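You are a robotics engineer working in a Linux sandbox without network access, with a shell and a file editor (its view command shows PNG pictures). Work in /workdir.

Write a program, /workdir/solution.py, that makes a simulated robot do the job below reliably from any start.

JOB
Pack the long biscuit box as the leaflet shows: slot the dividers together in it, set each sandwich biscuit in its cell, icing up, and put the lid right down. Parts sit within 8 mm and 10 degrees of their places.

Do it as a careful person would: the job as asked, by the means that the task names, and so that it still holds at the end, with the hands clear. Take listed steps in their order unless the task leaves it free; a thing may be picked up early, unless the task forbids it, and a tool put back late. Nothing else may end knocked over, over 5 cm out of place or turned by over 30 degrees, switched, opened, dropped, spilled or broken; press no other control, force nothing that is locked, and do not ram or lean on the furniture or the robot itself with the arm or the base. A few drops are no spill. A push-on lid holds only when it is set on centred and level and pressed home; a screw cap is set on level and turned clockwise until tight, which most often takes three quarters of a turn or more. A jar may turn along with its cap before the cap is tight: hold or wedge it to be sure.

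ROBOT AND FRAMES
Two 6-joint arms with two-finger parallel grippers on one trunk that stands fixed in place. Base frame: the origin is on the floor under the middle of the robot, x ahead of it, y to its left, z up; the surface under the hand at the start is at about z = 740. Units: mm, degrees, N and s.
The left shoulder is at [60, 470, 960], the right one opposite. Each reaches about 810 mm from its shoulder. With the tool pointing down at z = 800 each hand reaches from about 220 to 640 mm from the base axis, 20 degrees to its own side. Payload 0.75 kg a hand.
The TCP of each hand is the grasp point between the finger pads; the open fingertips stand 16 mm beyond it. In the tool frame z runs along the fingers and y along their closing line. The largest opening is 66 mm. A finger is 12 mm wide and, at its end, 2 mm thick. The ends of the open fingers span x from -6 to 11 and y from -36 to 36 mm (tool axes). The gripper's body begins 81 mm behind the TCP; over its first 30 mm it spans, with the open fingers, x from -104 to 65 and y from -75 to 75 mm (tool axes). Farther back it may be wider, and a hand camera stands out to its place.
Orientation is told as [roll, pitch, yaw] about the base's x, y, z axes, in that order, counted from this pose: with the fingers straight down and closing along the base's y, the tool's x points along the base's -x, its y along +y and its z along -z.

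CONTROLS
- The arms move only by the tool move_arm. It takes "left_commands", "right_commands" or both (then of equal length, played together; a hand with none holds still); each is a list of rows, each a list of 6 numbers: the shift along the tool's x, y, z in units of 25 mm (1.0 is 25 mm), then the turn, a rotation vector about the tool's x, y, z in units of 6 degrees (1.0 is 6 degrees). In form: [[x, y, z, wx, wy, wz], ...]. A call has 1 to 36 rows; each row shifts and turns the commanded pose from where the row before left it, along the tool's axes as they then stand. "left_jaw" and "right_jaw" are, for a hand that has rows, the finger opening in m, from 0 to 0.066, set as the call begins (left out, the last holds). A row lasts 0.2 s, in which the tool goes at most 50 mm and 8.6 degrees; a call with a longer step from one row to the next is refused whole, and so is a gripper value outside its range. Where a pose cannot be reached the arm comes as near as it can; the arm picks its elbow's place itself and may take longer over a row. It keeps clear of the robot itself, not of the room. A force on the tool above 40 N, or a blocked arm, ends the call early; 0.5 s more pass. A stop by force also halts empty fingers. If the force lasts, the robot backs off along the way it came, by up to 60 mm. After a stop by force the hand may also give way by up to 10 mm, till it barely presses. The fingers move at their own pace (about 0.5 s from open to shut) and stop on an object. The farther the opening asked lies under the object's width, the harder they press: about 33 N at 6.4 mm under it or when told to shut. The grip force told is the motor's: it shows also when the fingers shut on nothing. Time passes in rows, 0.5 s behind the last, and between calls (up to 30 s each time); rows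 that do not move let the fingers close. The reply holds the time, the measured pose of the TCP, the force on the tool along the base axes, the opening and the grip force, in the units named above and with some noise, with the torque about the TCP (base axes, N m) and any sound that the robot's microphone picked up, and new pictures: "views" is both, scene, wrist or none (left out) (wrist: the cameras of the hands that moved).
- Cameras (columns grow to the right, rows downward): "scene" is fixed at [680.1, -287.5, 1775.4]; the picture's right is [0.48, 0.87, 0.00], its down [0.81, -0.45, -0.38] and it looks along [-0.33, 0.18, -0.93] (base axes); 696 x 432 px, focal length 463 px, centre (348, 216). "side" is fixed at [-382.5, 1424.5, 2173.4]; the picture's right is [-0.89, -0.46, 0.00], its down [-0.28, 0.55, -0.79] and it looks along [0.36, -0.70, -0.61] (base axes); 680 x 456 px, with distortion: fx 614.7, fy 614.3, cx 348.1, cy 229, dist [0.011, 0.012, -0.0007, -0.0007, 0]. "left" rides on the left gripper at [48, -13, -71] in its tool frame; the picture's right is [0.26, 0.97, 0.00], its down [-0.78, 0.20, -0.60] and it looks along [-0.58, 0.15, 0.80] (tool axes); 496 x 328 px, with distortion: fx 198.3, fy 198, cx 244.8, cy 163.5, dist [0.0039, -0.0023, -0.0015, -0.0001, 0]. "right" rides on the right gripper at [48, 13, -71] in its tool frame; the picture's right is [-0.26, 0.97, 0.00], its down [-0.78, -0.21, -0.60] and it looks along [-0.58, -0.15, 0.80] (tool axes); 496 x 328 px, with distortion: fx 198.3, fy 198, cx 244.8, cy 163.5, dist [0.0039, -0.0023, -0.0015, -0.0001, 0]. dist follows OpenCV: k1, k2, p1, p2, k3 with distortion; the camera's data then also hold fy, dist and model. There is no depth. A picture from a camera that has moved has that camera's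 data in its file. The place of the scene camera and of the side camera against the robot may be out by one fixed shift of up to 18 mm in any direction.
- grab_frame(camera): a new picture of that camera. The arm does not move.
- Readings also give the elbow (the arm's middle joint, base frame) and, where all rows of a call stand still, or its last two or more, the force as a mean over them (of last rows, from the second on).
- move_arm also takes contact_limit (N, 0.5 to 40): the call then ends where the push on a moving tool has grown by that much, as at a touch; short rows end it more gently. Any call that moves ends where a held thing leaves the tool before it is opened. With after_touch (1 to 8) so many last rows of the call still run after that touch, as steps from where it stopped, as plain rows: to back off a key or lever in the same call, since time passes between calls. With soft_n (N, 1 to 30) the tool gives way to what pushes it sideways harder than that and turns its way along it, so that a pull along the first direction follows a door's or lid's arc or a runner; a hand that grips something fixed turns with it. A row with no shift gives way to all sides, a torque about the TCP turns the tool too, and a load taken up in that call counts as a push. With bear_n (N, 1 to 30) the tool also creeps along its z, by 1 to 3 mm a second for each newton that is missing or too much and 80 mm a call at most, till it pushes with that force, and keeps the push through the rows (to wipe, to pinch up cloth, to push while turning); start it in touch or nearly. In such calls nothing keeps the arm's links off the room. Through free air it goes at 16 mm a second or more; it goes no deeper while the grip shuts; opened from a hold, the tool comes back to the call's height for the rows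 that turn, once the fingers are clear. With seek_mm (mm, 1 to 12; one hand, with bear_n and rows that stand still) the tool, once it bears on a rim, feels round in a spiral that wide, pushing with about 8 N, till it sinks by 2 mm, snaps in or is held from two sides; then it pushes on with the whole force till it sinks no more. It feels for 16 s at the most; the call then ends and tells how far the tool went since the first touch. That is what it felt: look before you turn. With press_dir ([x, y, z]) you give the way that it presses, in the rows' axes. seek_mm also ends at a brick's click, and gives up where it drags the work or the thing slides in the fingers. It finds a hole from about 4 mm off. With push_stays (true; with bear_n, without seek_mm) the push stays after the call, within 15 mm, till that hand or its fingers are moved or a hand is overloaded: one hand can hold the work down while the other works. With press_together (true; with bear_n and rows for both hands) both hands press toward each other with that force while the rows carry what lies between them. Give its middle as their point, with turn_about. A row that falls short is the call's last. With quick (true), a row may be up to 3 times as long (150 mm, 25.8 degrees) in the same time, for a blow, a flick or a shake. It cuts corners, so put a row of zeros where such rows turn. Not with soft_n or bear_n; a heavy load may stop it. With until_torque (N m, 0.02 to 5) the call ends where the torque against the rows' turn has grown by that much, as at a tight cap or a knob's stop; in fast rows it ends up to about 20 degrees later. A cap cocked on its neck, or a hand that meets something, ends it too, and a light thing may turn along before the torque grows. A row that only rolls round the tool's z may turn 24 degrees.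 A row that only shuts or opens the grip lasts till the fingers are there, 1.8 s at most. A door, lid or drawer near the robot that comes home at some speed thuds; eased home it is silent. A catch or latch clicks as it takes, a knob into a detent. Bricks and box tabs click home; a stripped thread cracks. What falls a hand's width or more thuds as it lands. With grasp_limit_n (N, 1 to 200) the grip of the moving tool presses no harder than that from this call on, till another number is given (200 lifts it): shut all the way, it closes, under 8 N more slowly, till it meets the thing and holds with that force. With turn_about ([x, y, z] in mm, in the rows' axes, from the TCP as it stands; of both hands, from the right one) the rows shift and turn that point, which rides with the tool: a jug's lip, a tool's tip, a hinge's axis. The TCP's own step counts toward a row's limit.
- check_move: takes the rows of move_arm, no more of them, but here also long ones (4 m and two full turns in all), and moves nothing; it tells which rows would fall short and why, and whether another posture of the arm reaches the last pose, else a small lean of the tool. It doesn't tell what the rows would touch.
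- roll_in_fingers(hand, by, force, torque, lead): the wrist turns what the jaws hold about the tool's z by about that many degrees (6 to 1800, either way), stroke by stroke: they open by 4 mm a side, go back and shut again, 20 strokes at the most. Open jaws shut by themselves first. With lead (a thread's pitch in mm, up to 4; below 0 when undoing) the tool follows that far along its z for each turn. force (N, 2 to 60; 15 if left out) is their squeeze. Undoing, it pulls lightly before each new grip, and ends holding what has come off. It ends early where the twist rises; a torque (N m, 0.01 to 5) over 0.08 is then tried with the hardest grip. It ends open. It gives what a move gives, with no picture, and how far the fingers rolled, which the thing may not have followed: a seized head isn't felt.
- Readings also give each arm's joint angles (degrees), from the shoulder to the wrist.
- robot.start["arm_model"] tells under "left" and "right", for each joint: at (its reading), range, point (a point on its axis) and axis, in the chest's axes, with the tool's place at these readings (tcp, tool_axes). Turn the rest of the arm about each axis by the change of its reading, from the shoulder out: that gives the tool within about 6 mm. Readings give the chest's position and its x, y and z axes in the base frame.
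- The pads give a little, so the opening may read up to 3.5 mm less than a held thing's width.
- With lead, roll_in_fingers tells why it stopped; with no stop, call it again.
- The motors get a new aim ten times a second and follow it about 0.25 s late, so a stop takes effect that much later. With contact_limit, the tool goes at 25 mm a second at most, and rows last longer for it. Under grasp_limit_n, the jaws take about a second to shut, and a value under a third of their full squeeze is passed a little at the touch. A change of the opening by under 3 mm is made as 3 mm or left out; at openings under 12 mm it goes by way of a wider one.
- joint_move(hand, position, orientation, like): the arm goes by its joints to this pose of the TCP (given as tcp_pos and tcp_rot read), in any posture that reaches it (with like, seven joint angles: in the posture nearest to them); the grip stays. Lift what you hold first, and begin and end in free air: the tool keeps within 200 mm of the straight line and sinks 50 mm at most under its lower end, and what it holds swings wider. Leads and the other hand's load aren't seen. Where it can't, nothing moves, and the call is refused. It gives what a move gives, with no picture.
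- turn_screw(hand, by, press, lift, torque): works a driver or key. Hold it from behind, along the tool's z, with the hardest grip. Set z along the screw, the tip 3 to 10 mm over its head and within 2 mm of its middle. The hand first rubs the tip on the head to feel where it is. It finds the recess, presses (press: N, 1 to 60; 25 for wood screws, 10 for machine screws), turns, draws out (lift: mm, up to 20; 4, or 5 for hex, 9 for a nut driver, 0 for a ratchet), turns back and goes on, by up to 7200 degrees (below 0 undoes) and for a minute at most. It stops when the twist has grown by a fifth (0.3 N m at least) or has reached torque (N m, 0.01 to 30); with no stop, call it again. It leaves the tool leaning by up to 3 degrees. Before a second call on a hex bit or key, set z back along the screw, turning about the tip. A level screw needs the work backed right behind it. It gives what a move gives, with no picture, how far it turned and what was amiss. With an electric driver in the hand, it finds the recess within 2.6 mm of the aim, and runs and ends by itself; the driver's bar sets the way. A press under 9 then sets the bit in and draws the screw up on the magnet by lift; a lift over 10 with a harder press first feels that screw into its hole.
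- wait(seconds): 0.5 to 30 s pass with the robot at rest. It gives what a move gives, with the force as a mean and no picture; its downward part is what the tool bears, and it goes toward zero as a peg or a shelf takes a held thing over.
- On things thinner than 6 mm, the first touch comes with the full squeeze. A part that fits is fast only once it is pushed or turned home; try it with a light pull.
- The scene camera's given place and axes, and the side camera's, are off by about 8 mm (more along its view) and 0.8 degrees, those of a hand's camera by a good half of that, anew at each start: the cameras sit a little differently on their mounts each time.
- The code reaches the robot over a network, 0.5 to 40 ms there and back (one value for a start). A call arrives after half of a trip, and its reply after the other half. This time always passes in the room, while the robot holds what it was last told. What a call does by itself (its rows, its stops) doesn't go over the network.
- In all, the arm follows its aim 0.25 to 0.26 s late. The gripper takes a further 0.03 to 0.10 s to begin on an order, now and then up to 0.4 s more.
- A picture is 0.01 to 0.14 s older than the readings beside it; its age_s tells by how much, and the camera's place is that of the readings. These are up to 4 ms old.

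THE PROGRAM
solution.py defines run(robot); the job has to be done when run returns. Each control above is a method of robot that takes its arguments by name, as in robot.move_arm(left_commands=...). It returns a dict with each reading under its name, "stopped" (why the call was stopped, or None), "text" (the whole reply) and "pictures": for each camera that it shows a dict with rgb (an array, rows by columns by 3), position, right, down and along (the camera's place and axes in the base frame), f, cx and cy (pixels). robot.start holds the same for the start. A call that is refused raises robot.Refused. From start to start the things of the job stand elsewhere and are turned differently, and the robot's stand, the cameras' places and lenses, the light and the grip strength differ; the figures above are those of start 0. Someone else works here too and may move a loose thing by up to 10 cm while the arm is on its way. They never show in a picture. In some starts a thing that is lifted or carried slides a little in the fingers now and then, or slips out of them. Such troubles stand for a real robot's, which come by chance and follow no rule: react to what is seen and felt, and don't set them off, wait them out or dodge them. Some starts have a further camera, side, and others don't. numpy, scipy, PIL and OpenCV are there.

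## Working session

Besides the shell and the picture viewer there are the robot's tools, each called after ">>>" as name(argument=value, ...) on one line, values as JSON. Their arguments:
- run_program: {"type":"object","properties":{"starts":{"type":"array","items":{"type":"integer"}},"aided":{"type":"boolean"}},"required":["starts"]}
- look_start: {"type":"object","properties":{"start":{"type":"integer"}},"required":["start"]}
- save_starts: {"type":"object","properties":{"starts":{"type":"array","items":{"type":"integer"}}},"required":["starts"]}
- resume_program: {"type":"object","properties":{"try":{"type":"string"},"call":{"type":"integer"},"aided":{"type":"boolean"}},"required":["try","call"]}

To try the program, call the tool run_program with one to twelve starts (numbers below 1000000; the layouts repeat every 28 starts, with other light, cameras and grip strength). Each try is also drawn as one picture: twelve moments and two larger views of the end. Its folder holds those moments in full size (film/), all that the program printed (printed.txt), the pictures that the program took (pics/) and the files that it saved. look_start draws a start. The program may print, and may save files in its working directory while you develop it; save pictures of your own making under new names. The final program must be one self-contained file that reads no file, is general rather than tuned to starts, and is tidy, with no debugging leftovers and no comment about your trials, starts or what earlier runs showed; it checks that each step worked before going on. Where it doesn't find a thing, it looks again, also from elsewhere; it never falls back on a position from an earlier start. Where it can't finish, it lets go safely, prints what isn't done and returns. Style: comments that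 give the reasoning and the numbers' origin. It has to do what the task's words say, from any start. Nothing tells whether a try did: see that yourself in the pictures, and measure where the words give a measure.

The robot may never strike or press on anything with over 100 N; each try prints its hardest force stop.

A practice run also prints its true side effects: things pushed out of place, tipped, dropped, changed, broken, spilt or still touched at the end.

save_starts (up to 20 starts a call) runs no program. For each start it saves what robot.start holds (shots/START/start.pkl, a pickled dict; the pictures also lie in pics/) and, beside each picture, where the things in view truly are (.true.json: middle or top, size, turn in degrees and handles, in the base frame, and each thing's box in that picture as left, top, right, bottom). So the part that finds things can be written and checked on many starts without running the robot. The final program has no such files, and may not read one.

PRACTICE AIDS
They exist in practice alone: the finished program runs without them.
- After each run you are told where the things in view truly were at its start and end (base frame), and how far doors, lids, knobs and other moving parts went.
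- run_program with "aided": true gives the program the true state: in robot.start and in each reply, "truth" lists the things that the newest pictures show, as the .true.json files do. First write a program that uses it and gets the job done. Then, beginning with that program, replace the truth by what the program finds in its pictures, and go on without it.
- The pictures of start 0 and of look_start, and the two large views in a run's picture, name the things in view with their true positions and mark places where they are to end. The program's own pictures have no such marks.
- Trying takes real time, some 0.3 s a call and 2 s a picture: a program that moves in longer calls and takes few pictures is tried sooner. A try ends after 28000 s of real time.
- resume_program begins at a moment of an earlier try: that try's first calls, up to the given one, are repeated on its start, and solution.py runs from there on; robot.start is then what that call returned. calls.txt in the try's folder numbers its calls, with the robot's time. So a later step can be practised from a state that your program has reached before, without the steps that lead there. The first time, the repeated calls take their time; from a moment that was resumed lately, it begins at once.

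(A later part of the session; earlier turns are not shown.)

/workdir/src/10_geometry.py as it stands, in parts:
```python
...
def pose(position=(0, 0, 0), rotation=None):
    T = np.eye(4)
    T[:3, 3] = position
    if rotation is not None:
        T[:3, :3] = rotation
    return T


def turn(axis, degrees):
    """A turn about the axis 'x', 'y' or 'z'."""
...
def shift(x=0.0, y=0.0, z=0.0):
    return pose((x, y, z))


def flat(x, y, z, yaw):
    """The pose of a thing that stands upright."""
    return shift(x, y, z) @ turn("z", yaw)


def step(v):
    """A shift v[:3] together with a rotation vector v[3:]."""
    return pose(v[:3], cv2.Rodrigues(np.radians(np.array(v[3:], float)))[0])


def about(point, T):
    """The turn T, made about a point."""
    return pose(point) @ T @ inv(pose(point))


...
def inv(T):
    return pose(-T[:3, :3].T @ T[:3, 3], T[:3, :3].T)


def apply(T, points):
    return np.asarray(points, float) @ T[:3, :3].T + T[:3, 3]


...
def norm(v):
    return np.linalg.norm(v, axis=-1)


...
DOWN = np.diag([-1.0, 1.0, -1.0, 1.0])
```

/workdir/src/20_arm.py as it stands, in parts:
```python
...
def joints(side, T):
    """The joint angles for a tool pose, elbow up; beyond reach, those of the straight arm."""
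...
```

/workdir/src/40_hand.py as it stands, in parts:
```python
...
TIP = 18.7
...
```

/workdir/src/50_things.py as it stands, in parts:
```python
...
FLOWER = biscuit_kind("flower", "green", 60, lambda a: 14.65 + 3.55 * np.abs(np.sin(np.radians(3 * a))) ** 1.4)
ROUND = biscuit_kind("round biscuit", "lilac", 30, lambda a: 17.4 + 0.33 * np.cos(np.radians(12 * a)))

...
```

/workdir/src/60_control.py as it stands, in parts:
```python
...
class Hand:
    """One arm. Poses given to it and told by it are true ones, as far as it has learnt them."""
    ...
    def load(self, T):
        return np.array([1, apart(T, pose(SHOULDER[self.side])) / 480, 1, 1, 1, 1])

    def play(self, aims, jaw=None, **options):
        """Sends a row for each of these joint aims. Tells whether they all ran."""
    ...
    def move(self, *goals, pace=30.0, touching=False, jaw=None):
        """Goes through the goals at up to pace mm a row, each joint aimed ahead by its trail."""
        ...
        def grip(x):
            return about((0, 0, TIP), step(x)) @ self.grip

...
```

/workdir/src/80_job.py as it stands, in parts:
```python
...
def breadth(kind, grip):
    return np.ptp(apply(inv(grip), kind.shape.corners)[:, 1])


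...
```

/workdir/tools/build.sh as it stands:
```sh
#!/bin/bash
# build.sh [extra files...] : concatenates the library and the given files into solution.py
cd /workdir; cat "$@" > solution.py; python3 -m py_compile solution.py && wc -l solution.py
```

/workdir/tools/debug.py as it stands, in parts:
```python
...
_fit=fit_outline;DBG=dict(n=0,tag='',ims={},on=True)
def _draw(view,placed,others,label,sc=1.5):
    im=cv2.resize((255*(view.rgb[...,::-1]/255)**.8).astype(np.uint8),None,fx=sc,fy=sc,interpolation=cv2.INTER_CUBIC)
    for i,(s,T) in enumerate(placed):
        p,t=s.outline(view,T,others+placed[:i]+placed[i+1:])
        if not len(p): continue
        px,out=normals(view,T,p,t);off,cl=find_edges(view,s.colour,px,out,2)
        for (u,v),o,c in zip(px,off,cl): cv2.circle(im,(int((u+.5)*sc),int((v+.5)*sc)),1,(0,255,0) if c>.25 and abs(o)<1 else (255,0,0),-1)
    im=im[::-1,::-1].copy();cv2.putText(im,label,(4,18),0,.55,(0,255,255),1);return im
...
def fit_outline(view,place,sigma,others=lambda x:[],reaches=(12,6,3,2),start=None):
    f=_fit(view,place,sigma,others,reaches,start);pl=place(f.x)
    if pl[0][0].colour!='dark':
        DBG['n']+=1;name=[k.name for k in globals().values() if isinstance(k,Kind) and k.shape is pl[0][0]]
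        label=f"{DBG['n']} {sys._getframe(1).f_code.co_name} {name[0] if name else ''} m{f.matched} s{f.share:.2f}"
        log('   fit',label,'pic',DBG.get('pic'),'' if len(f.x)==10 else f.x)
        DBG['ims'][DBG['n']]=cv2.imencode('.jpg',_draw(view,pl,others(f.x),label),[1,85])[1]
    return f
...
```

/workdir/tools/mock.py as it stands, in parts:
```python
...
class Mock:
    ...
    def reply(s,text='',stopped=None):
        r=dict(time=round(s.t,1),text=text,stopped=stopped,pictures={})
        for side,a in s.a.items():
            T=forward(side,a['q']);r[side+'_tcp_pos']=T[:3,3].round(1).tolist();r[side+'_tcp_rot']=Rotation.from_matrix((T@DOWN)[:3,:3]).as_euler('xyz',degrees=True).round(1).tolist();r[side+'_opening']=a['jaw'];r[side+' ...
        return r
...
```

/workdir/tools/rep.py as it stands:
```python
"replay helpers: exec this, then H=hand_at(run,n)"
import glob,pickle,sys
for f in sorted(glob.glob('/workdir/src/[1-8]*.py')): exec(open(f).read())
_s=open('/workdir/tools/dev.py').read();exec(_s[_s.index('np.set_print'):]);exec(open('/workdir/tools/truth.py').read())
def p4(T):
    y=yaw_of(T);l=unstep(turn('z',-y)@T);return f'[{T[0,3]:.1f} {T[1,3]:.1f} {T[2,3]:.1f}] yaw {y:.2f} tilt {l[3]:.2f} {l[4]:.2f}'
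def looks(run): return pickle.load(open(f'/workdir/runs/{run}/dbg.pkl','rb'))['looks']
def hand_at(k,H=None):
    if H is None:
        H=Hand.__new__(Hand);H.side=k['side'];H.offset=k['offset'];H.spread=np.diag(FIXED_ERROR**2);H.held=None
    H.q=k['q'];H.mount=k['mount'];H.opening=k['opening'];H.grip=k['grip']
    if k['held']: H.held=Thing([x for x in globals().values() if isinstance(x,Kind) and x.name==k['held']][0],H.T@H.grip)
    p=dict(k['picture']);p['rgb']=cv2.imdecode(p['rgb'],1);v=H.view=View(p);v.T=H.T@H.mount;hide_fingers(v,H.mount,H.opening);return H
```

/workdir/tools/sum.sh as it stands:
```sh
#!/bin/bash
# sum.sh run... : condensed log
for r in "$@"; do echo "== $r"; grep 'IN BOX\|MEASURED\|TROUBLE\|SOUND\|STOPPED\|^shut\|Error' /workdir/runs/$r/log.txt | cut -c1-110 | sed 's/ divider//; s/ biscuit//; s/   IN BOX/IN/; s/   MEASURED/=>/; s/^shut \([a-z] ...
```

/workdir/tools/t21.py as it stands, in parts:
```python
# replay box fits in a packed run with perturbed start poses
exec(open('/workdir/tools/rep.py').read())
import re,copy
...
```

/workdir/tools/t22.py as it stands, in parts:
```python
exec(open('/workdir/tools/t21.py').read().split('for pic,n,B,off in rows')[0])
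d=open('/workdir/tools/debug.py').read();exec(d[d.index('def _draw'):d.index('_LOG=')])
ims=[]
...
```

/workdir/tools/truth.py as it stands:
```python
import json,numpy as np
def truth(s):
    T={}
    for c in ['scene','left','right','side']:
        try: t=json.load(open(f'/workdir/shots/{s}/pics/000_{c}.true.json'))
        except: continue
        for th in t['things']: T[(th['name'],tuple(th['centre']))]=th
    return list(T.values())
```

View /workdir/v/a.png

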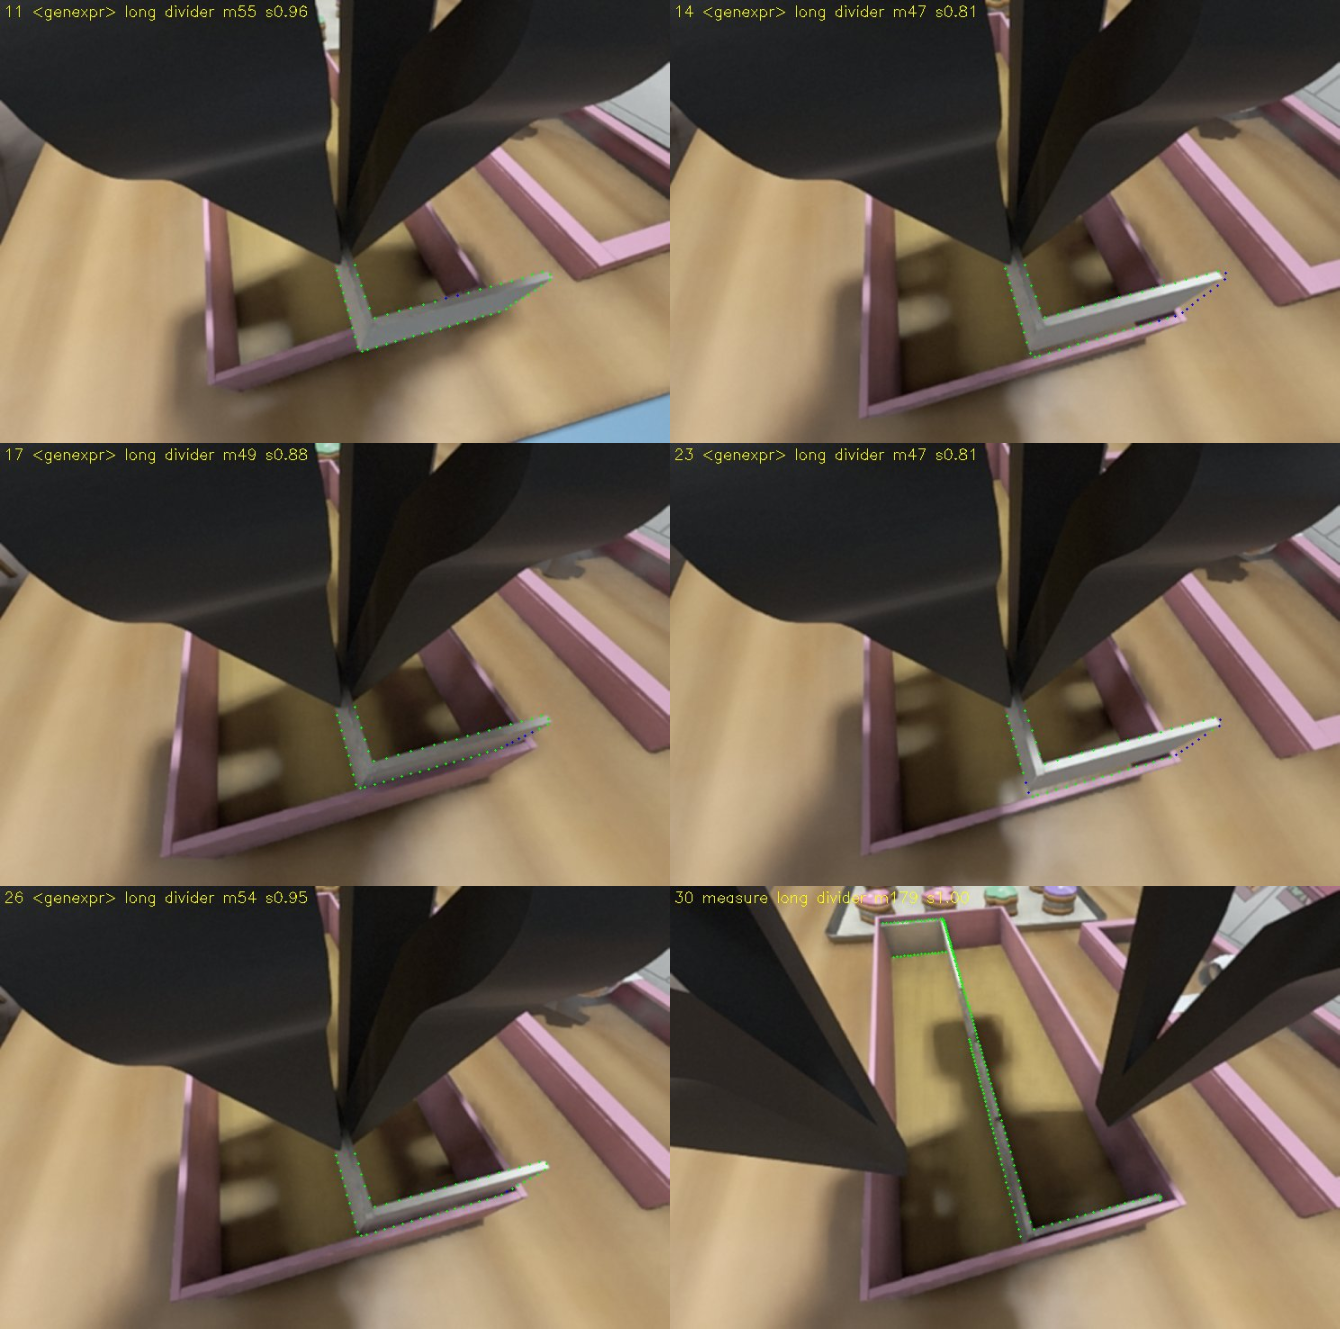

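```bash
cd /workdir && grep -h "PLAY STOPPED" runs/024_*/log.txt | cut -c1-400; grep -n "" runs/024_start28/calls.txt | sed -n '255,275p' | cut -c1-260; awk 'NR>=464 && NR<=490' runs/024_start28/log.txt | cut -c1-170
```

```text
PLAY STOPPED None ["right hand out of reach, approached as far as the arm can: row 1 (row 1: the arm can't take that pose from this posture; short by 0.0 mm and 4.0 degrees)"]
PLAY STOPPED None ["right hand out of reach, approached as far as the arm can: row 1 (row 1: the arm can't take that pose from this posture; short by 0.0 mm and 3.0 degrees)"]
PLAY STOPPED None ["right hand out of reach, approached as far as the arm can: row 1 (row 1: the arm can't take that pose from this posture; short by 0.0 mm and 3.0 degrees)"]
PLAY STOPPED None ["right hand out of reach, approached as far as the arm can: row 1 (row 1: the arm can't take that pose from this posture; short by 0.0 mm and 3.0 degrees)"]
255:255 460.8 s move_arm
256:256 462.8 s move_arm
257:257 464.7 s move_arm
258:258 469.6 s move_arm
259:259 470.6 s move_arm
260:260 471.9 s move_arm
261:261 473.5 s move_arm
262:262 475.0 s move_arm
263:263 476.8 s move_arm
264:264 477.9 s move_arm
265:265 478.6 s move_arm
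266:266 480.2 s move_arm
267:267 481.8 s move_arm
268:268 483.5 s move_arm
269:269 485.5 s move_arm
270:270 486.2 s move_arm
271:271 488.3 s move_arm
272:272 489.0 s move_arm
273:273 490.8 s move_arm
274:274 493.6 s move_arm
275:275 496.3 s move_arm
      mv r by [  1.18   1.14 -14.25] err [-0.61 -0.61 -1.91] str 532 sag [-0.15 -0.43 -1.69  0.1   0.23 -0.12]
      mv r by [  0.61   0.61 -14.09] err [1.21 1.18 8.3 ] str 532 sag [-0.14  0.04 -1.74  0.11  0.12 -0.04]
      mv r by [-1.21 -1.18 -8.3 ] err [2.22 2.52 8.1 ] str 532 sag [-0.13  0.39 -1.58  0.09 -0.02  0.05]
      mv r by [-2.22 -2.52 -8.1 ] err [2.32 2.52 8.1 ] str 532 sag [-0.11  0.74 -1.4   0.08 -0.17 -0.  ]
shut right 0.0 12.9 [384.2 -38.5 769.5] yaw 19.11 tilt 1.55 -1.32
PLAY STOPPED None ["right hand out of reach, approached as far as the arm can: row 1 (row 1: the arm can't take that pose from this posture; short by 0.0 mm and 4.0 degre
TROUBLE the fingers have missed the flower
      mv r by [ 0.    0.   18.28] err [ -1.55 -10.78 -18.99] str 534 sag [-0.11  0.74 -1.4   0.08 -0.17 -0.  ]
      mv r by [ 0.    0.   22.99] err [  1.35 -12.75 -21.39] str 522 sag [-0.11  0.74 -1.4   0.08 -0.17 -0.  ]
      mv r by [ 0.    0.   27.39] err [  1.13 -12.1  -21.49] str 511 sag [-0.11  0.74 -1.4   0.08 -0.17 -0.  ]
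      mv r by [ 1.91 22.85 16.54] err [ -0.11 -19.42 -23.6 ] str 534 sag [ 0.39  1.09 -1.9   0.24  0.33  0.5 ]
look 65 right t=478.6 open 65.9 [386.6 -70.7 769.9] yaw 19.04 tilt -0.29 0.05
   fit 143 locate flower m8 s0.12 pic 65 
TROUBLE the flower isn't where it was
      mv r by [ 0.    0.   18.52] err [ -2.88  -6.71 -18.54] str 519 sag [ 0.39  1.09 -1.9   0.24  0.33  0.5 ]
      mv r by [ 0.    0.   22.54] err [ -2.83  -9.23 -21.86] str 509 sag [ 0.39  1.09 -1.9   0.24  0.33  0.5 ]
      mv r by [ 0.    0.   27.86] err [ -4.27  -9.54 -21.59] str 500 sag [ 0.39  1.09 -1.9   0.24  0.33  0.5 ]
      mv r by [-35.94  48.3  158.81] err [ -5.71 -13.   -28.5 ] str 543 sag [ 0.56  1.59 -2.4   0.17  0.83  0.84]
look 66 right t=486.2 open 65.9 [334.8 -60.9 907.4] yaw -4.67 tilt -0.75 0.61
   fit 144 locate flower m62 s0.89 pic 66 
      -> flower [388.7 -84.4 744.3] yaw -11.70 tilt 0.00 0.00 off [ 0.52  0.11 -0.44 -1.55  0.32  0.79]
      mv r by [  55.39  -22.91 -114.54] err [ -7.08 -12.19 -23.55] str 511 sag [ 0.75  1.43 -2.9   0.05  1.33  1.07]
look 67 right t=489.0 open 65.9 [383.2 -96.0 769.3] yaw 18.22 tilt -0.13 0.67
   fit 145 locate flower m65 s0.94 pic 67 
      -> flower [388.7 -81.9 744.4] yaw -11.40 tilt 0.00 0.00 off [ 0.51  0.08 -0.46 -1.43  0.28  0.8 ]
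      mv r by [ 6.99 14.12  7.37] err [-6.16 -1.58 -7.85] str 511 sag [ 0.61  1.71 -3.4  -0.13  1.83  1.16]
      mv r by [6.16 1.58 7.85] err [-5.23 -1.36 -7.65] str 511 sag [ 0.49  1.96 -3.9  -0.29  2.33  1.11]
```

```bash
cd /workdir && cat > tools/t23.py <<'E'
# squash of held biscuits: fit scale along the tool's axes
exec(open('/workdir/tools/rep.py').read())
d=open('/workdir/tools/debug.py').read();exec(d[d.index('def _draw'):d.index('_LOG=')])
ims=[]
for run in ['024_start29','024_start37','024_start33','024_start28']:
    L=looks(run);prev=None
    for i,k in enumerate(L):
        if k['held'] in('heart','flower','round biscuit') and prev!=k['held']+k['side']:
            H=hand_at(k);kind=H.held.kind;w=breadth(kind,inv(H.grip))
            def place(x):
                S=np.diag([1+x[6],1+x[7],1,1]);c=H.grip[:3,3]*(1,0,1)
                return [(kind.shape,inv(H.mount)@pose(c)@S@pose(-c)@about((0,0,TIP),step(x[:6]))@H.grip)]
            f=fit_outline(H.view,place,(3,2,1,1,1,5,.1,.2),lambda x:[],(12,8,5,3,2),start=(0,0,0,0,0,0,0,-.1))
            print(run[-2:],i+1,kind.name[:6].ljust(6),k['side'][0],'w %.1f open %.1f'%(w,k['opening']),'-> w*s %.1f'%(w*(1+f.x[7])),'m',f.matched,'s%.2f'%f.share,f.x)
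            ims.append(_draw(H.view,place(f.x),[],f'{run[-2:]} {i+1}',3)[380:720,560:940])
        prev=(k['held'] or '')+k['side']
ims=ims[:24];cv2.imwrite('/workdir/v/a.png',cv2.resize(np.vstack([np.hstack(ims[i:i+6]) for i in range(0,24,6)]),None,fx=.7,fy=.7,interpolation=cv2.INTER_AREA))
E
python3 tools/t23.py
```

```text
29 40 heart  l w 35.3 open 31.6 -> w*s 32.4 m 48 s0.91 [ 0.83  0.19  0.03 -0.36 -0.12 -1.67  0.03 -0.08]
29 44 flower l w 34.5 open 30.6 -> w*s 29.6 m 58 s0.98 [-0.75 -0.16 -0.05 -0.21 -0.08 -0.16  0.03 -0.14]
29 49 round  l w 37.0 open 30.9 -> w*s 31.7 m 53 s1.00 [ 0.83 -0.12  0.06  0.1  -0.03 -0.63  0.03 -0.14]
29 53 heart  l w 34.5 open 32.3 -> w*s 30.2 m 55 s0.92 [ 0.94 -0.29  0.04  0.04 -0.09 -0.37  0.05 -0.12]
29 59 flower l w 34.5 open 30.6 -> w*s 30.0 m 50 s0.85 [-0.29 -0.09 -0.03 -0.27 -0.1  -1.3   0.04 -0.13]
29 62 flower l w 34.5 open 29.6 -> w*s 28.4 m 53 s0.90 [-0.23 -0.28  0.   -0.31 -0.12 -1.55  0.03 -0.18]
29 65 flower l w 34.5 open 30.9 -> w*s 30.1 m 49 s0.83 [-0.27 -0.11 -0.02 -0.09 -0.05 -0.33  0.03 -0.13]
37 40 heart  l w 34.5 open 30.4 -> w*s 30.0 m 48 s0.86 [-1.19  0.14 -0.09 -0.11  0.01 -0.3   0.03 -0.13]
37 42 heart  r w 35.3 open 31.2 -> w*s 30.2 m 47 s0.82 [ 1.89  0.34  0.13  0.11 -0.07 -0.03  0.02 -0.15]
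37 48 flower l w 34.5 open 30.8 -> w*s 31.1 m 55 s0.96 [-0.84  0.22 -0.12 -0.08 -0.1  -0.97  0.06 -0.1 ]
37 50 flower r w 34.5 open 30.8 -> w*s 30.2 m 56 s0.93 [-0.87  0.49 -0.01  0.42 -0.13  0.35  0.03 -0.12]
37 56 round  l w 37.0 open 30.8 -> w*s 31.3 m 55 s0.98 [-1.67 -0.3  -0.08 -0.22 -0.04  0.7   0.04 -0.15]
37 59 round  r w 37.0 open 30.4 -> w*s 30.7 m 53 s0.95 [ 0.01  0.53  0.08  0.11 -0.01 -0.38 -0.   -0.17]
37 68 heart  l w 34.5 open 30.0 -> w*s 30.4 m 43 s0.78 [-3.6   0.33 -0.32 -0.11  0.01 -0.01  0.06 -0.12]
37 70 heart  r w 38.0 open 34.0 -> w*s 34.4 m 50 s0.82 [-1.6  -0.26 -0.13 -0.1   0.    0.79  0.04 -0.09]
37 73 flower l w 34.5 open 30.8 -> w*s 29.9 m 56 s0.92 [-0.3  -0.47  0.01 -0.31 -0.09 -0.24  0.04 -0.13]
37 75 flower r w 34.5 open 30.8 -> w*s 31.0 m 54 s0.92 [-2.92  0.06 -0.2   0.03 -0.04  0.09  0.04 -0.1 ]
37 78 flower l w 34.5 open 31.6 -> w*s 31.0 m 51 s0.84 [-2.03 -0.39 -0.11 -0.42 -0.1   0.29  0.04 -0.1 ]
37 82 heart  l w 34.5 open 32.0 -> w*s 30.3 m 36 s0.62 [ 0.04 -0.39  0.03  0.02 -0.06 -0.13  0.03 -0.12]
37 87 round  l w 37.8 open 32.0 -> w*s 32.6 m 47 s0.78 [-0.27 -0.28 -0.02  0.01 -0.18 -0.87  0.07 -0.14]
37 90 round  r w 37.0 open 30.8 -> w*s 32.5 m 50 s0.91 [-2.33 -0.36 -0.19  0.15 -0.08  1.55  0.05 -0.12]
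33 50 heart  r w 35.3 open 31.7 -> w*s 31.0 m 52 s0.85 [ 1.24  0.05  0.05  0.02  0.   -1.12  0.02 -0.12]
33 56 flower l w 34.5 open 31.4 -> w*s 30.8 m 48 s0.79 [-0.01 -0.07 -0.03 -0.07 -0.07  0.1   0.05 -0.11]
33 58 flower r w 34.5 open 32.2 -> w*s 31.8 m 49 s0.82 [-1.3   0.02 -0.08  0.3  -0.12  0.63  0.05 -0.08]
33 62 round  l w 37.8 open 34.1 -> w*s 34.3 m 56 s0.90 [-3.05  0.47 -0.2   0.05  0.03 -0.51  0.05 -0.09]
33 64 round  r w 37.0 open 33.4 -> w*s 34.0 m 53 s0.95 [-1.18 -0.06 -0.09  0.08 -0.05 -0.58  0.04 -0.08]
33 69 heart  l w 34.5 open 31.7 -> w*s 30.6 m 43 s0.67 [-2.74 -0.17 -0.19  0.01 -0.    1.19  0.06 -0.11]
33 71 heart  r w 38.0 open 33.4 -> w*s 35.6 m 31 s0.54 [-2.74 -0.89 -0.17 -0.14  0.07  2.2   0.03 -0.06]
33 78 flower l w 34.5 open 32.4 -> w*s 32.2 m 55 s0.93 [-2.22  0.11 -0.18 -0.15 -0.08 -0.56  0.06 -0.06]
33 82 flower r w 34.5 open 31.0 -> w*s 31.1 m 52 s0.90 [-2.32 -0.22 -0.18  0.29 -0.16 -0.09  0.07 -0.1 ]
33 85 flower l w 34.5 open 31.0 -> w*s 29.1 m 52 s0.84 [ 2.18 -0.89  0.17 -0.11 -0.15 -0.53  0.04 -0.16]
33 101 flower r w 34.5 open 31.2 -> w*s 31.4 m 55 s0.96 [-1.01 -0.03 -0.08  0.52 -0.19  0.14  0.07 -0.09]
33 109 flower r w 34.5 open 31.4 -> w*s 30.3 m 55 s0.90 [-0.22  0.58  0.05  0.54 -0.12  0.72  0.01 -0.12]
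33 128 flower l w 34.5 open 31.4 -> w*s 30.3 m 59 s0.97 [-3.64 -0.72 -0.17  0.    0.   -0.26  0.06 -0.12]
28 52 heart  r w 35.3 open 30.0 -> w*s 29.3 m 51 s0.94 [ 2.7   0.2   0.17 -0.18  0.06  0.74 -0.   -0.17]
28 57 flower l w 34.5 open 30.0 -> w*s 28.6 m 59 s0.97 [ 0.01 -0.51  0.06 -0.42 -0.1  -0.78  0.02 -0.17]
```

```bash
cd /workdir && for r in 024_start28 024_start29 024_start37 024_start47 024_start33; do echo == $r; grep -A3 'IN BOX short divider \[[^]]* 2[0-9]\.[0-9]\]' runs/$r/log.txt | grep -v '^--' | grep 'IN BOX\|mv . by \[[^]]*-[12][0-9]\.[0-9]* *\]' | sed 's/ sag.*//; s/   IN BOX short divider/\n/; s/ yaw.*//' | tr -d '\n' | sed 's/\]\[/]\n[/g; s/\(str [0-9]*\) \[/\1\n[/g; s/  */ /g'; echo; done; tools/sum.sh 024_start33 | sed -n '22,200p' | cut -c1-70 | paste - - | column -t -s$'\t'
```

```text
== 024_start28
 [-0.6 77.5 28.0] mv r by [ 0.62 -0.08 -26.37] err [-0.66 0.53 1.59] str 518
[-0.6 25.8 27.7] mv r by [ 0.61 -0.01 -26.1 ] err [0.79 1.81 1.62] str 474
[-0.1 -23.7 27.1] mv r by [ -0.12 -2.09 -25.43] err [ 1.73 2.36 10.88] str 430 mv r by [ -1.16 1.6 -10.88] err [3.77 1.57 9.88] str 433
[-0.5 -75.5 28.2] mv r by [ 0.29 -1.99 -26.5 ] err [-0.23 2.35 9.96] str 386 mv r by [ -2.17 -9.23 -10.17] err [2.42 9.03 9.63] str 383
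[0.1 -74.7 28.0] mv r by [ -0.18 -2.61 -25.98] err [ 0.93 3.84 10.99] str 395 mv r by [ -0.34 0.11 -10.99] err [ 3.44 3.71 10.98] str 399 mv r by [ -4.61 -11.63 -10.98] err [ 4.43 11.45 11.07] str 392
== 024_start29
 [0.5 77.0 26.1] mv r by [ -0.6 0.1 -24.6] err [-0.94 0.27 0. ] str 559
[-0.9 26.8 27.2] mv r by [ 1.21 -0.68 -25.65] err [ 1.29 5.22 12.38] str 556 mv r by [ -2.67 -1.47 -12.38] err [ 4.61 4.73 11.86] str 559 mv r by [ -1.85 -12.24 -11.86] err [-1.24 4.01 2.49] str 554
[-0.9 -23.5 28.1] mv r by [ 1.63 -1.78 -26.58] err [-0. 4.64 13.63] str 542 mv r by [ -1.41 -0.89 -13.63] err [ 1.96 2.57 13.31] str 544 mv r by [ 0.87 -10.06 -13.31] err [-0.75 10.11 12.96] str 540
[0.1 -25.2 28.5] mv r by [ 0.11 -0.6 -26.84] err [ 1.2 2.6 11.08] str 548 mv r by [ -2.63 1.14 -11.08] err [ 3.72 0.55 10.88] str 550 mv r by [ -0.88 -8.03 -10.88] err [-0.91 5.32 2.29] str 546
[0.5 -74.9 27.6] mv r by [ 0.44 -2.52 -25.9 ] err [ 2.74 4.42 11.51] str 523 mv r by [ -4.17 -0.69 -11.51] err [3.65 1.1 2.87] str 524
== 024_start37
 [0.0 78.9 25.2] mv r by [ -0.34 -1.74 -23.59] err [0.95 1.21 1.52] str 556
[-0.9 25.5 28.1] mv r by [ 0.94 0.2 -26.44] err [ 1.84 2.64 10.71] str 551 mv r by [ -1.22 1.31 -10.71] err [ 3.27 0.83 10.68] str 554 mv r by [ -4.5 -8.73 -10.68] err [-1.47 3.49 2.25] str 548
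[0.4 -25.7 26.3] mv r by [ -0.5 -0.23 -24.71] err [ 2.42 2.75 10.96] str 506 mv r by [ -1.87 1.21 -10.96] err [ 4.19 0.45 10.27] str 509 mv r by [ -5.29 -8.38 -10.27] err [-0.35 2.76 2.86] str 503
[-0.3 -75.0 28.9] mv r by [ -0.06 -2.66 -27.21] err [ 2.81 5.51 13.06] str 466 mv r by [ -2.26 -1.55 -13.06] err [ 3.13 2.6 12.6 ] str 468 mv r by [ -4.22 -10.52 -12.6 ] err [ 3.97 10.4 11.73] str 463
== 024_start47
 [-1.0 78.2 27.6] mv r by [ 1.1 -0.84 -25.83] err [-1.87 1.22 3.41] str 497
[-0.2 27.5 28.6] mv r by [ 0.24 -1.66 -26.95] err [ 0.79 1.97 12.68] str 455 mv r by [ -0.7 2.03 -12.68] err [ 4. 3.11 12.08] str 458 mv r by [ -4.19 -11.11 -12.08] err [0.46 4.15 3.86] str 451
[0.1 -23.8 28.0] mv r by [ -0.21 -2.07 -26.5 ] err [0.38 0.74 3.39] str 408
[0.2 -75.4 29.5] mv r by [ -0.1 -2.03 -27.75] err [ 0.44 -0. 3.01] str 371
== 024_start33
 [-0.8 78.2 26.2] mv r by [ 0.79 -0.81 -24.72] err [-0.31 0.09 1.75] str 551
[0.0 26.5 27.9] mv r by [ -0.12 -0.6 -26.46] err [ 2.82 2.63 11.52] str 515 mv r by [ -2.79 1.37 -11.52] err [2.52 0.03 2.23] str 518
[0.1 -24.4 28.1] mv r by [ -0.14 -1.41 -26.52] err [1.47 3.31 9.99] str 485 mv r by [ -3.32 -9.46 -10.12] err [3.41 9.41 9.81] str 483
[-0.6 -24.7 26.3] mv r by [ 0.6 -1.18 -24.78] err [ 1.8 3.26 11.54] str 502 mv r by [ -1.81 0.74 -11.54] err [ 4.01 0.8 10.98] str 504 mv r by [ -3.99 -8.8 -10.98] err [0.08 3.97 1.89] str 500
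[0.4 -76.7 27.4] mv r by [ -0.39 -0.7 -25.7 ] err [ 2.66 3.31 10.63] str 460 mv r by [ -2.68 0.69 -10.63] err [ 4.45 1.56 10.56] str 462 mv r by [ -4.41 -9.56 -10.56] err [ 4.43 8.84 10.16] str 458
[-1.2 -75.8 27.0] mv r by [ 1.23 -1.53 -25.37] err [ 1.74 3.74 12.86] str 483 mv r by [ -1.78 0.26 -12.86] err [ 4.67 2.23 12.58] str 484 mv r by [ -4.59 -10.23 -12.58] err [ 4.55 9.66 11.68] str 481
[-0.0 -76.8 28.2] mv r by [ 0.18 -0.67 -26.31] err [1.41 0.36 3.21] str 496bash: column: command not found
```

```bash
cd /workdir && python3 - <<'E'
import pickle,cv2,numpy as np
D=pickle.load(open('runs/024_start28/dbg.pkl','rb'));ims=[]
for a in (17,18,39,40):
    im=cv2.imdecode(D['looks'][a-1]['picture']['rgb'],1)[::-1,::-1,::-1];im=cv2.resize((255*(im/255)**.7).astype(np.uint8)[120:328,90:400],None,fx=2.6,fy=2.6,interpolation=cv2.INTER_CUBIC);cv2.putText(im,str(a),(4,18),0,.55,(0,255,255),1);ims.append(im)
cv2.imwrite('v/a.png',np.vstack([np.hstack(ims[:2]),np.hstack(ims[2:])]))
E
```

```text
(no output)
```

View /workdir/v/a.png

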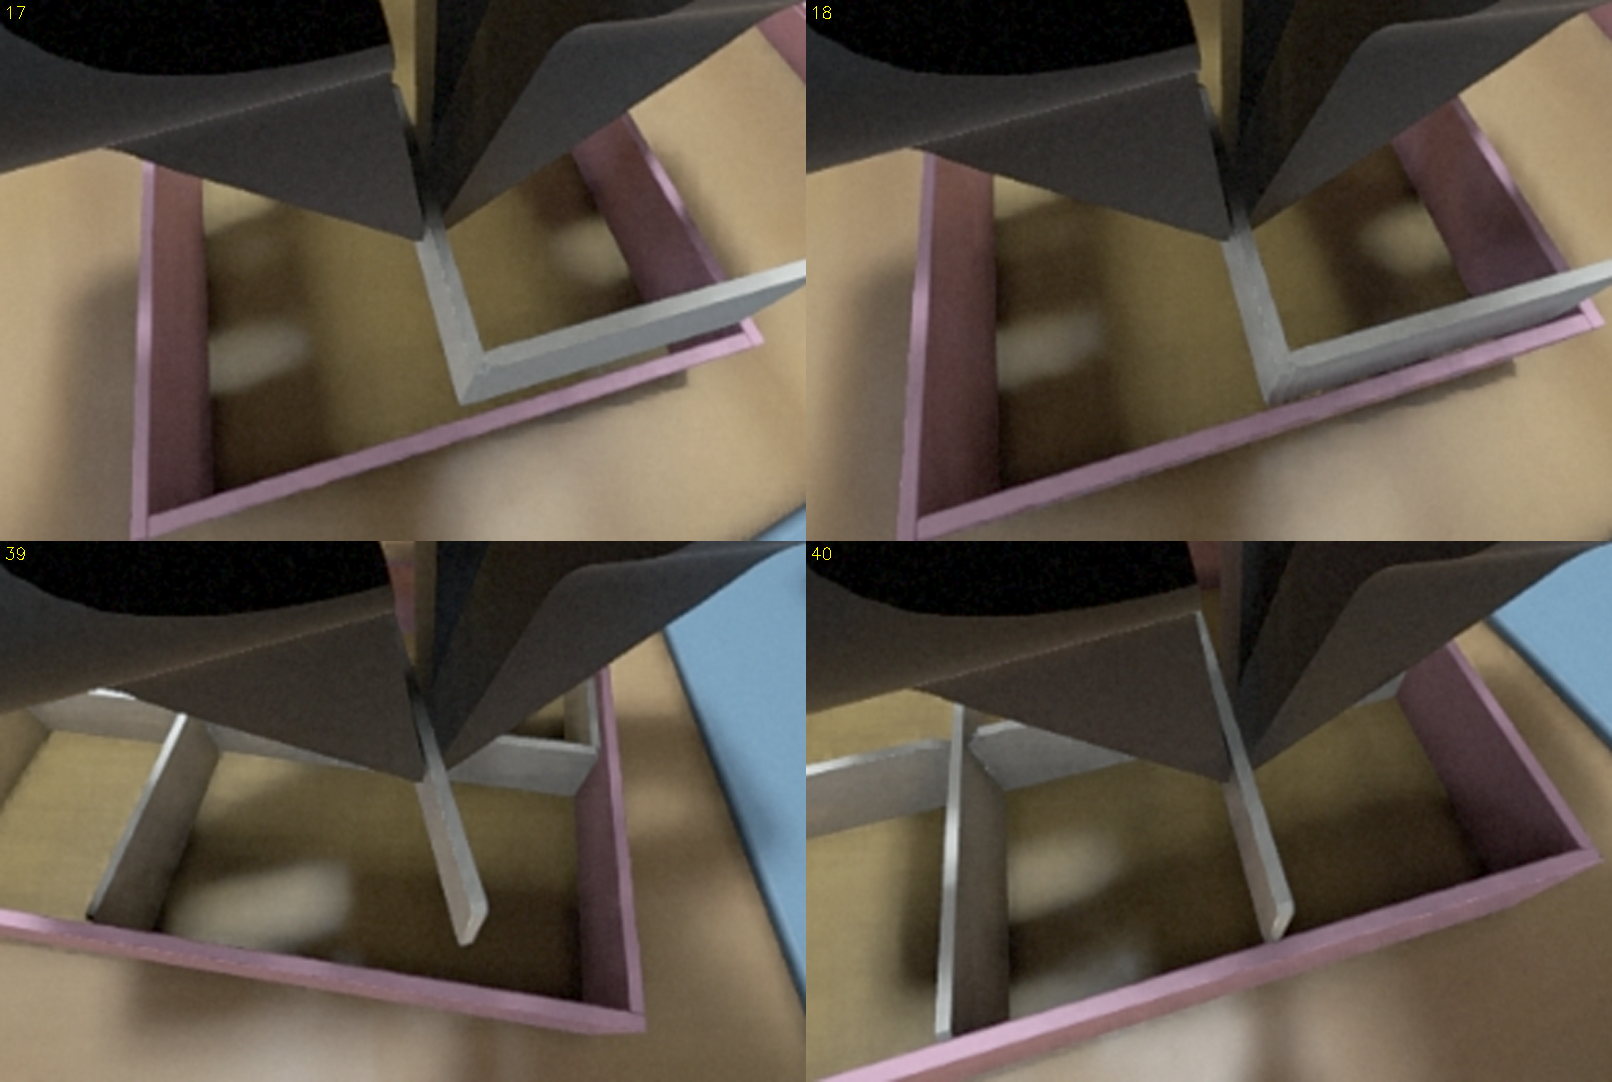

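```bash
cd /workdir && cat > tools/t24.py <<'E'
exec(open('/workdir/tools/rep.py').read())
runs=sys.argv[1:] or ['024_start28','024_start29','024_start37','024_start47','024_start33']
M=[]
for r in runs:
    for m in pickle.load(open(f'/workdir/runs/{r}/dbg.pkl','rb'))['moves']: m['run']=r;M.append(m)
tip=lambda T:apply(T,(0,0,TIP))
print(len(M))
import collections
by=collections.defaultdict(list)
for m in M:
    e=tip(m['T'])-tip(m['goal']);d=tip(m['goal'])-tip(m['T0'])
    if norm(e)>7: continue
    key=(m['by'],m['k'].get('pace'),bool(m['k'].get('touching')),'up' if d[2]>10 else 'down' if d[2]<-5 else '-')
    by[key].append(np.r_[e,m['q']-m['want']])
for k,v in sorted(by.items(),key=str):
    v=np.array(v)
    if len(v)>8: print(k,len(v),'\n   mean',v.mean(0),'\n   sd  ',v.std(0))
print()
for m in [m for m in M if m['by']=='settle' and m['run']==runs[0]][:45]:
    e=tip(m['T'])-tip(m['goal']);up=joints(m['side'],shift(z=5)@m['goal'])-joints(m['side'],m['goal'])
    print(m['side'][0],'last',-up,'from',m['q0']-m['want'],'err',m['q']-m['want'],e.round(1))
E
python3 tools/t24.py | sed 's/  */ /g'
```

```text
1198
('carry', 10, True, '-') 26 
 mean [ 0.03 0.26 0.15 0.01 0.04 -0.11 0.03 0.1 -0.06] 
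 sd [0.76 0.93 0.78 0.09 0.18 0.29 0.16 0.25 0.19]
('carry', 2.5, True, 'down') 20 
 mean [ 0.45 1.86 2.24 0.1 -0.14 -0.26 0.02 0.11 0.01] 
 sd [1.47 1.71 1.06 0.19 0.23 0.32 0.12 0.28 0.25]
('carry', 25, False, '-') 92 
 mean [ 0.01 -0.07 -0.66 0.02 0.06 0. -0.04 0.06 0.07] 
 sd [1.43 1.55 1.35 0.2 0.24 0.42 0.22 0.33 0.26]
('carry', 3, False, 'down') 90 
 mean [ 0.26 0.02 0.26 -0.01 0.01 -0.08 0.03 0.02 -0.05] 
 sd [1.13 1.01 1.59 0.09 0.2 0.31 0.2 0.28 0.22]
('carry', 3, True, 'down') 32 
 mean [ 0.25 0.49 0.55 0.04 0.01 -0.17 -0.03 0.16 0.01] 
 sd [0.82 0.83 1.27 0.09 0.18 0.24 0.17 0.27 0.18]
('carry', 4, False, 'down') 31 
 mean [ 0.47 0.24 0.22 -0.03 0.01 -0.07 0.02 -0.02 -0.04] 
 sd [1.09 0.87 1.02 0.13 0.17 0.26 0.21 0.28 0.2 ]
('carry', 4, True, 'down') 36 
 mean [ 0.31 -0.11 0.58 -0. 0.01 -0.15 0. 0.06 -0.05] 
 sd [1.07 1.21 1.84 0.12 0.23 0.34 0.17 0.31 0.18]
('carry', 45, False, '-') 62 
 mean [ 0.01 0.44 -0.02 0.03 0.01 -0.01 0.03 -0.01 0.01] 
 sd [1.25 1.37 1.49 0.21 0.18 0.3 0.17 0.25 0.31]
('carry', 45, False, 'down') 122 
 mean [ 0.21 0.12 -0.47 0.01 -0.01 0.08 -0.01 0. -0.01] 
 sd [1.49 1.55 1.63 0.2 0.24 0.37 0.2 0.32 0.27]
('carry', 45, False, 'up') 90 
 mean [ 0.13 0.2 0.61 0.01 -0.09 -0.03 0.01 0. -0.02] 
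 sd [1.57 1.52 1.52 0.33 0.25 0.38 0.16 0.3 0.35]
('carry', 5, False, 'down') 69 
 mean [ 0.23 -0.17 -0.27 -0.02 -0. 0.05 -0.02 -0.11 0.07] 
 sd [1.05 1.03 1.63 0.13 0.21 0.3 0.2 0.3 0.29]
('carry', 8, True, '-') 9 
 mean [-0.08 -0.18 -0.98 -0.02 0.18 -0.12 0.03 0.11 0. ] 
 sd [0.58 0.7 2. 0.02 0.18 0.17 0.12 0.16 0.09]
('carry', 8, True, 'up') 142 
 mean [ 0.02 -0.24 0.04 -0. 0.09 -0.16 -0.05 0.16 0.06] 
 sd [0.81 0.8 1.49 0.03 0.18 0.34 0.16 0.31 0.21]
('settle', 2.5, False, '-') 215 
 mean [-0.01 -0.12 -0.3 -0. 0.02 0.04 0. -0.05 -0.01] 
 sd [1.19 1.1 1.62 0.08 0.18 0.35 0.17 0.31 0.19]

r last [-0. 0.93 0.14 -0. -1.07 -0. ] from [-0.01 0.03 -0.21 0.37 0.03 -0.28] err [ 0.1 0.26 -0.15 -0.24 0.27 0.44] [-0.6 0.2 -0.8]
r last [-0. 0.68 0.12 -0. -0.8 -0. ] from [-0.13 -0.09 -0.11 0.01 -0.06 -0.01] err [ 0.11 0.02 0.01 -0.27 -0.09 0.52] [ 0.2 -0. -0.2]
r last [-0. 0.7 0.07 -0. -0.77 -0. ] from [-0.3 0.22 -0.56 0.36 0.46 -0.44] err [-0.13 -0.27 0.15 0.04 -0.41 0.05] [ 1.2 -0.9 1.3]
r last [-0. 0.7 0.07 -0. -0.77 -0. ] from [-0.13 -0.27 0.15 0.04 -0.41 0.05] err [-0.05 0.1 -0.1 -0.05 -0.02 -0. ] [ 0.4 -0.6 -0.3]
r last [-0. 0.67 0.12 -0. -0.79 0. ] from [-0.24 0. 0.02 0.34 -0.3 -0.49] err [-0.1 -0.14 0.03 -0.17 0.17 0.24] [-0.3 -1.2 0.8]
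r last [-0. 0.67 0.12 -0. -0.79 0. ] from [-0.1 -0.14 0.03 -0.17 0.17 0.24] err [ 0.04 -0.05 0.18 0.28 0. -0.34] [-1.3 0.9 -0.3]
r last [-0. 0.67 0.12 -0. -0.79 0. ] from [ 0.04 -0.05 0.18 0.28 0. -0.34] err [ 0.07 0.2 -0.15 0.01 0.21 -0.12] [-0.4 0.5 -0.8]
r last [-0. 0.65 0.12 -0. -0.77 0. ] from [-0.13 -0.11 0.04 0.04 -0.21 0.01] err [-0.03 0.14 -0.2 0.04 0.2 0.01] [ 0.3 -0. -0.2]
r last [-0. 0.68 0.07 -0. -0.75 0. ] from [-0.01 -0.07 -0.2 -0.04 0.02 0.06] err [-0.03 -0.02 0.15 0. -0.28 -0.11] [ 0.1 -0.2 -0.4]
r last [-0. 0.64 0.17 0.01 -0.81 -0.01] from [ 0.07 -0.05 0.24 0.17 0.03 0.11] err [-0.03 -0.2 0.32 0.04 -0.07 -0. ] [-1.1 -1. 0.1]
r last [-0. 0.64 0.17 0.01 -0.81 -0.01] from [-0.03 -0.2 0.32 0.04 -0.07 -0. ] err [-0.06 0.21 -0.15 0.09 0.08 -0.26] [ 0.2 0. -0.9]
r last [-0. 0.62 0.17 0.03 -0.79 -0.04] from [-0.25 0.16 -0.22 0.18 -0.22 -0.22] err [ 0.01 -0.12 0.18 0.02 0.12 0.14] [-1.1 -0.9 0.2]
r last [-0. 0.62 0.17 0.03 -0.79 -0.04] from [ 0.01 -0.12 0.18 0.02 0.12 0.14] err [ 0. 0.11 -0.03 -0.21 -0.03 -0.04] [ 0.4 -0.5 -0.6]
r last [-0. 0.47 0.09 -0.11 -0.54 0.17] from [ 0.06 -0.02 0.87 -0.13 -0.25 0.52] err [ 0.08 0.04 -0.02 0.09 -0.35 0.24] [-0.8 1.7 0.1]
r last [-0. 0.47 0.09 -0.11 -0.54 0.17] from [ 0.08 0.04 -0.02 0.09 -0.35 0.24] err [ 0.08 0.17 0.22 -0.43 0.04 0.46] [-0.2 -1.8 -2.9]
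r last [-0. 0.47 0.09 -0.11 -0.54 0.17] from [ 0.08 0.17 0.22 -0.43 0.04 0.46] err [ 0.08 -0.21 0.25 0.13 -0.51 -0.06] [-1.1 1.6 1.3]
r last [-0. 0.47 0.09 -0.11 -0.54 0.17] from [ 0.08 -0.21 0.25 0.13 -0.51 -0.06] err [ 0.04 -0.13 0.49 -0.22 -0.3 0.47] [-0.4 -1. -1.1]
r last [-0. 0.47 0.09 -0.11 -0.54 0.17] from [ 0.04 -0.13 0.49 -0.22 -0.3 0.47] err [ 0.05 0.07 0.3 0.15 0.12 -0.22] [-1.6 -1.9 -2.8]
r last [-0. 0.47 0.09 -0.11 -0.54 0.17] from [ 0.05 0.07 0.3 0.15 0.12 -0.22] err [ 0.05 0.02 -0.09 -0.31 -0.4 0.17] [0.8 1.8 0.9]
r last [-0. 0.51 0.02 -0.11 -0.51 0.16] from [ 0.05 -0.06 0.38 0.2 0.51 -0. ] err [-0.05 0.07 -0.44 0.2 0.27 -0.31] [0.5 1.1 1.4]
r last [-0. 0.5 0.14 -0.08 -0.64 0.11] from [-0.01 0.3 -0.47 -0.41 0.27 0.38] err [-0.03 -0.18 0.38 -0.16 -0.24 0.18] [-0. -1.2 -0. ]
l last [-0. 0.61 0.06 0.2 -0.66 -0.23] from [-0.13 0.21 -0.22 -0.11 0.56 0.16] err [-0.15 -0.06 0.56 0.24 -0.33 -0.51] [-2.5 1. -1.9]
l last [-0. 0.61 0.06 0.2 -0.66 -0.23] from [-0.15 -0.06 0.56 0.24 -0.33 -0.51] err [-0.08 0.27 -0.53 -0.17 0.04 0.18] [ 1.1 -2.6 0.2]
l last [-0. 0.61 0.06 0.2 -0.66 -0.23] from [-0.08 0.27 -0.53 -0.17 0.04 0.18] err [ 0.05 -0.19 0.21 0.12 0.14 -0.16] [-0.4 1.4 0.5]
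l last [-0. 0.61 0.06 0.2 -0.66 -0.23] from [ 0.05 -0.19 0.21 0.12 0.14 -0.16] err [ 0.04 -0.21 0.14 0.09 -0.22 0.04] [ 0.6 -0. 1.4]
l last [-0. 0.22 0.53 0.02 -0.74 -0.08] from [ 0.02 -0.65 0.57 -0.39 -0.23 0.06] err [ 0.01 -0.64 1.7 0.01 -1.28 0.1 ] [-0.4 0.6 -2.2]
r last [-0. 0.5 0.08 -0. -0.58 -0. ] from [-0.02 -0.95 0.11 -0.01 0.22 -0.16] err [-0.03 -0.7 -0.34 0.03 0.29 -0.18] [2.2 2.5 8.1]
r last [-0. 0.5 0.08 -0. -0.58 -0. ] from [-0.03 -0.7 -0.34 0.03 0.29 -0.18] err [-0.04 -0.69 -0.35 0.02 0.29 0.11] [2.3 2.5 8.1]
r last [-0. 0.49 0.13 -0. -0.62 -0. ] from [ 0.28 -0.55 2.81 0.37 -2.9 -0.18] err [ 0.24 -0.5 2.67 0.3 -2.9 0.11] [-5.2 -1.4 -7.6]
r last [-0. 0.49 0.13 -0. -0.62 -0. ] from [ 0.24 -0.5 2.67 0.3 -2.9 0.11] err [ 0.26 -0.18 2.01 0.27 -2.21 0.07] [-5. -0.9 -7.5]
r last [-0. 0.49 0.13 -0. -0.62 -0. ] from [ 0.26 -0.18 2.01 0.27 -2.21 0.07] err [ 0.11 -0.19 2.02 -0.09 -2.14 -0. ] [-3.2 -2.8 -7.5]
r last [-0. 0.49 0.13 -0. -0.62 -0. ] from [ 0.11 -0.19 2.02 -0.09 -2.14 -0. ] err [-0.62 0.92 1.74 -0.35 -1.79 0.1 ] [ 0.2 -10. -16. ]
r last [-0. 0.49 0.13 -0. -0.62 -0. ] from [-0.62 0.92 1.74 -0.35 -1.79 0.1 ] err [-0.42 1.11 0.99 -0.1 -1.24 -0.21] [ -0.4 -6.7 -14.3]
r last [-0. 0.49 0.13 -0. -0.62 -0. ] from [-0.42 1.11 0.99 -0.1 -1.24 -0.21] err [-0.12 0.35 0.93 -0.15 -0.28 0.13] [-2.7 -5.6 -7.3]
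r last [-0. 0.52 0.08 -0. -0.6 -0. ] from [-0.12 -0.75 -0.41 -0.12 0.64 -0.1 ] err [-0.08 -0.84 -0.26 -0.21 0.04 -0.02] [3.9 2.4 8.7]
r last [-0. 0.52 0.08 -0. -0.6 -0. ] from [-0.08 -0.84 -0.26 -0.21 0.04 -0.02] err [-0.07 -0.91 -0.11 -0.23 -0.26 0.09] [4.2 2.8 8.7]
```

```bash
cd /workdir && cat > tools/e16.py <<'E'

import pickle
def run(robot):
    rng=np.random.default_rng(0);out=[]
    h=Hand(robot,'right');Hand(robot,'left')
    def rec(tag,**k): out.append(dict(tag=tag,q=h.q.copy(),aim=h.aim.copy(),j=h.reply['right_joint angles'],read=h.read.copy(),**k))
    for x,y,yaw,lean in ((360,-200,0,0),(420,-30,0,25),(450,60,15,40)):
        T=flat(x,y,850,yaw)@turn('y',-lean)@DOWN
        h.move(shift(z=25)@T);h.move(T,pace=5);rec('start')
        for _ in range(4): h.play([h.aim]);rec('rest')
        # single-joint steps of the aim, up and down, other joints idle
        for j,size in ((0,.08),(2,.2),(3,.12),(4,.12),(5,.2)):
            for way in (1,1,1,1,1,1,-1,-1,-1,-1,-1,-1,-1,-1,-1,1,1,1,1):
                a=h.aim.copy();a[j]+=way*size;h.play([a]);rec('step',joint=j,pose=(x,y))
    pickle.dump(out,open('out.pkl','wb'))
E
tools/build.sh src/[1-6]*.py tools/e16.py
```

```text
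811 solution.py
```

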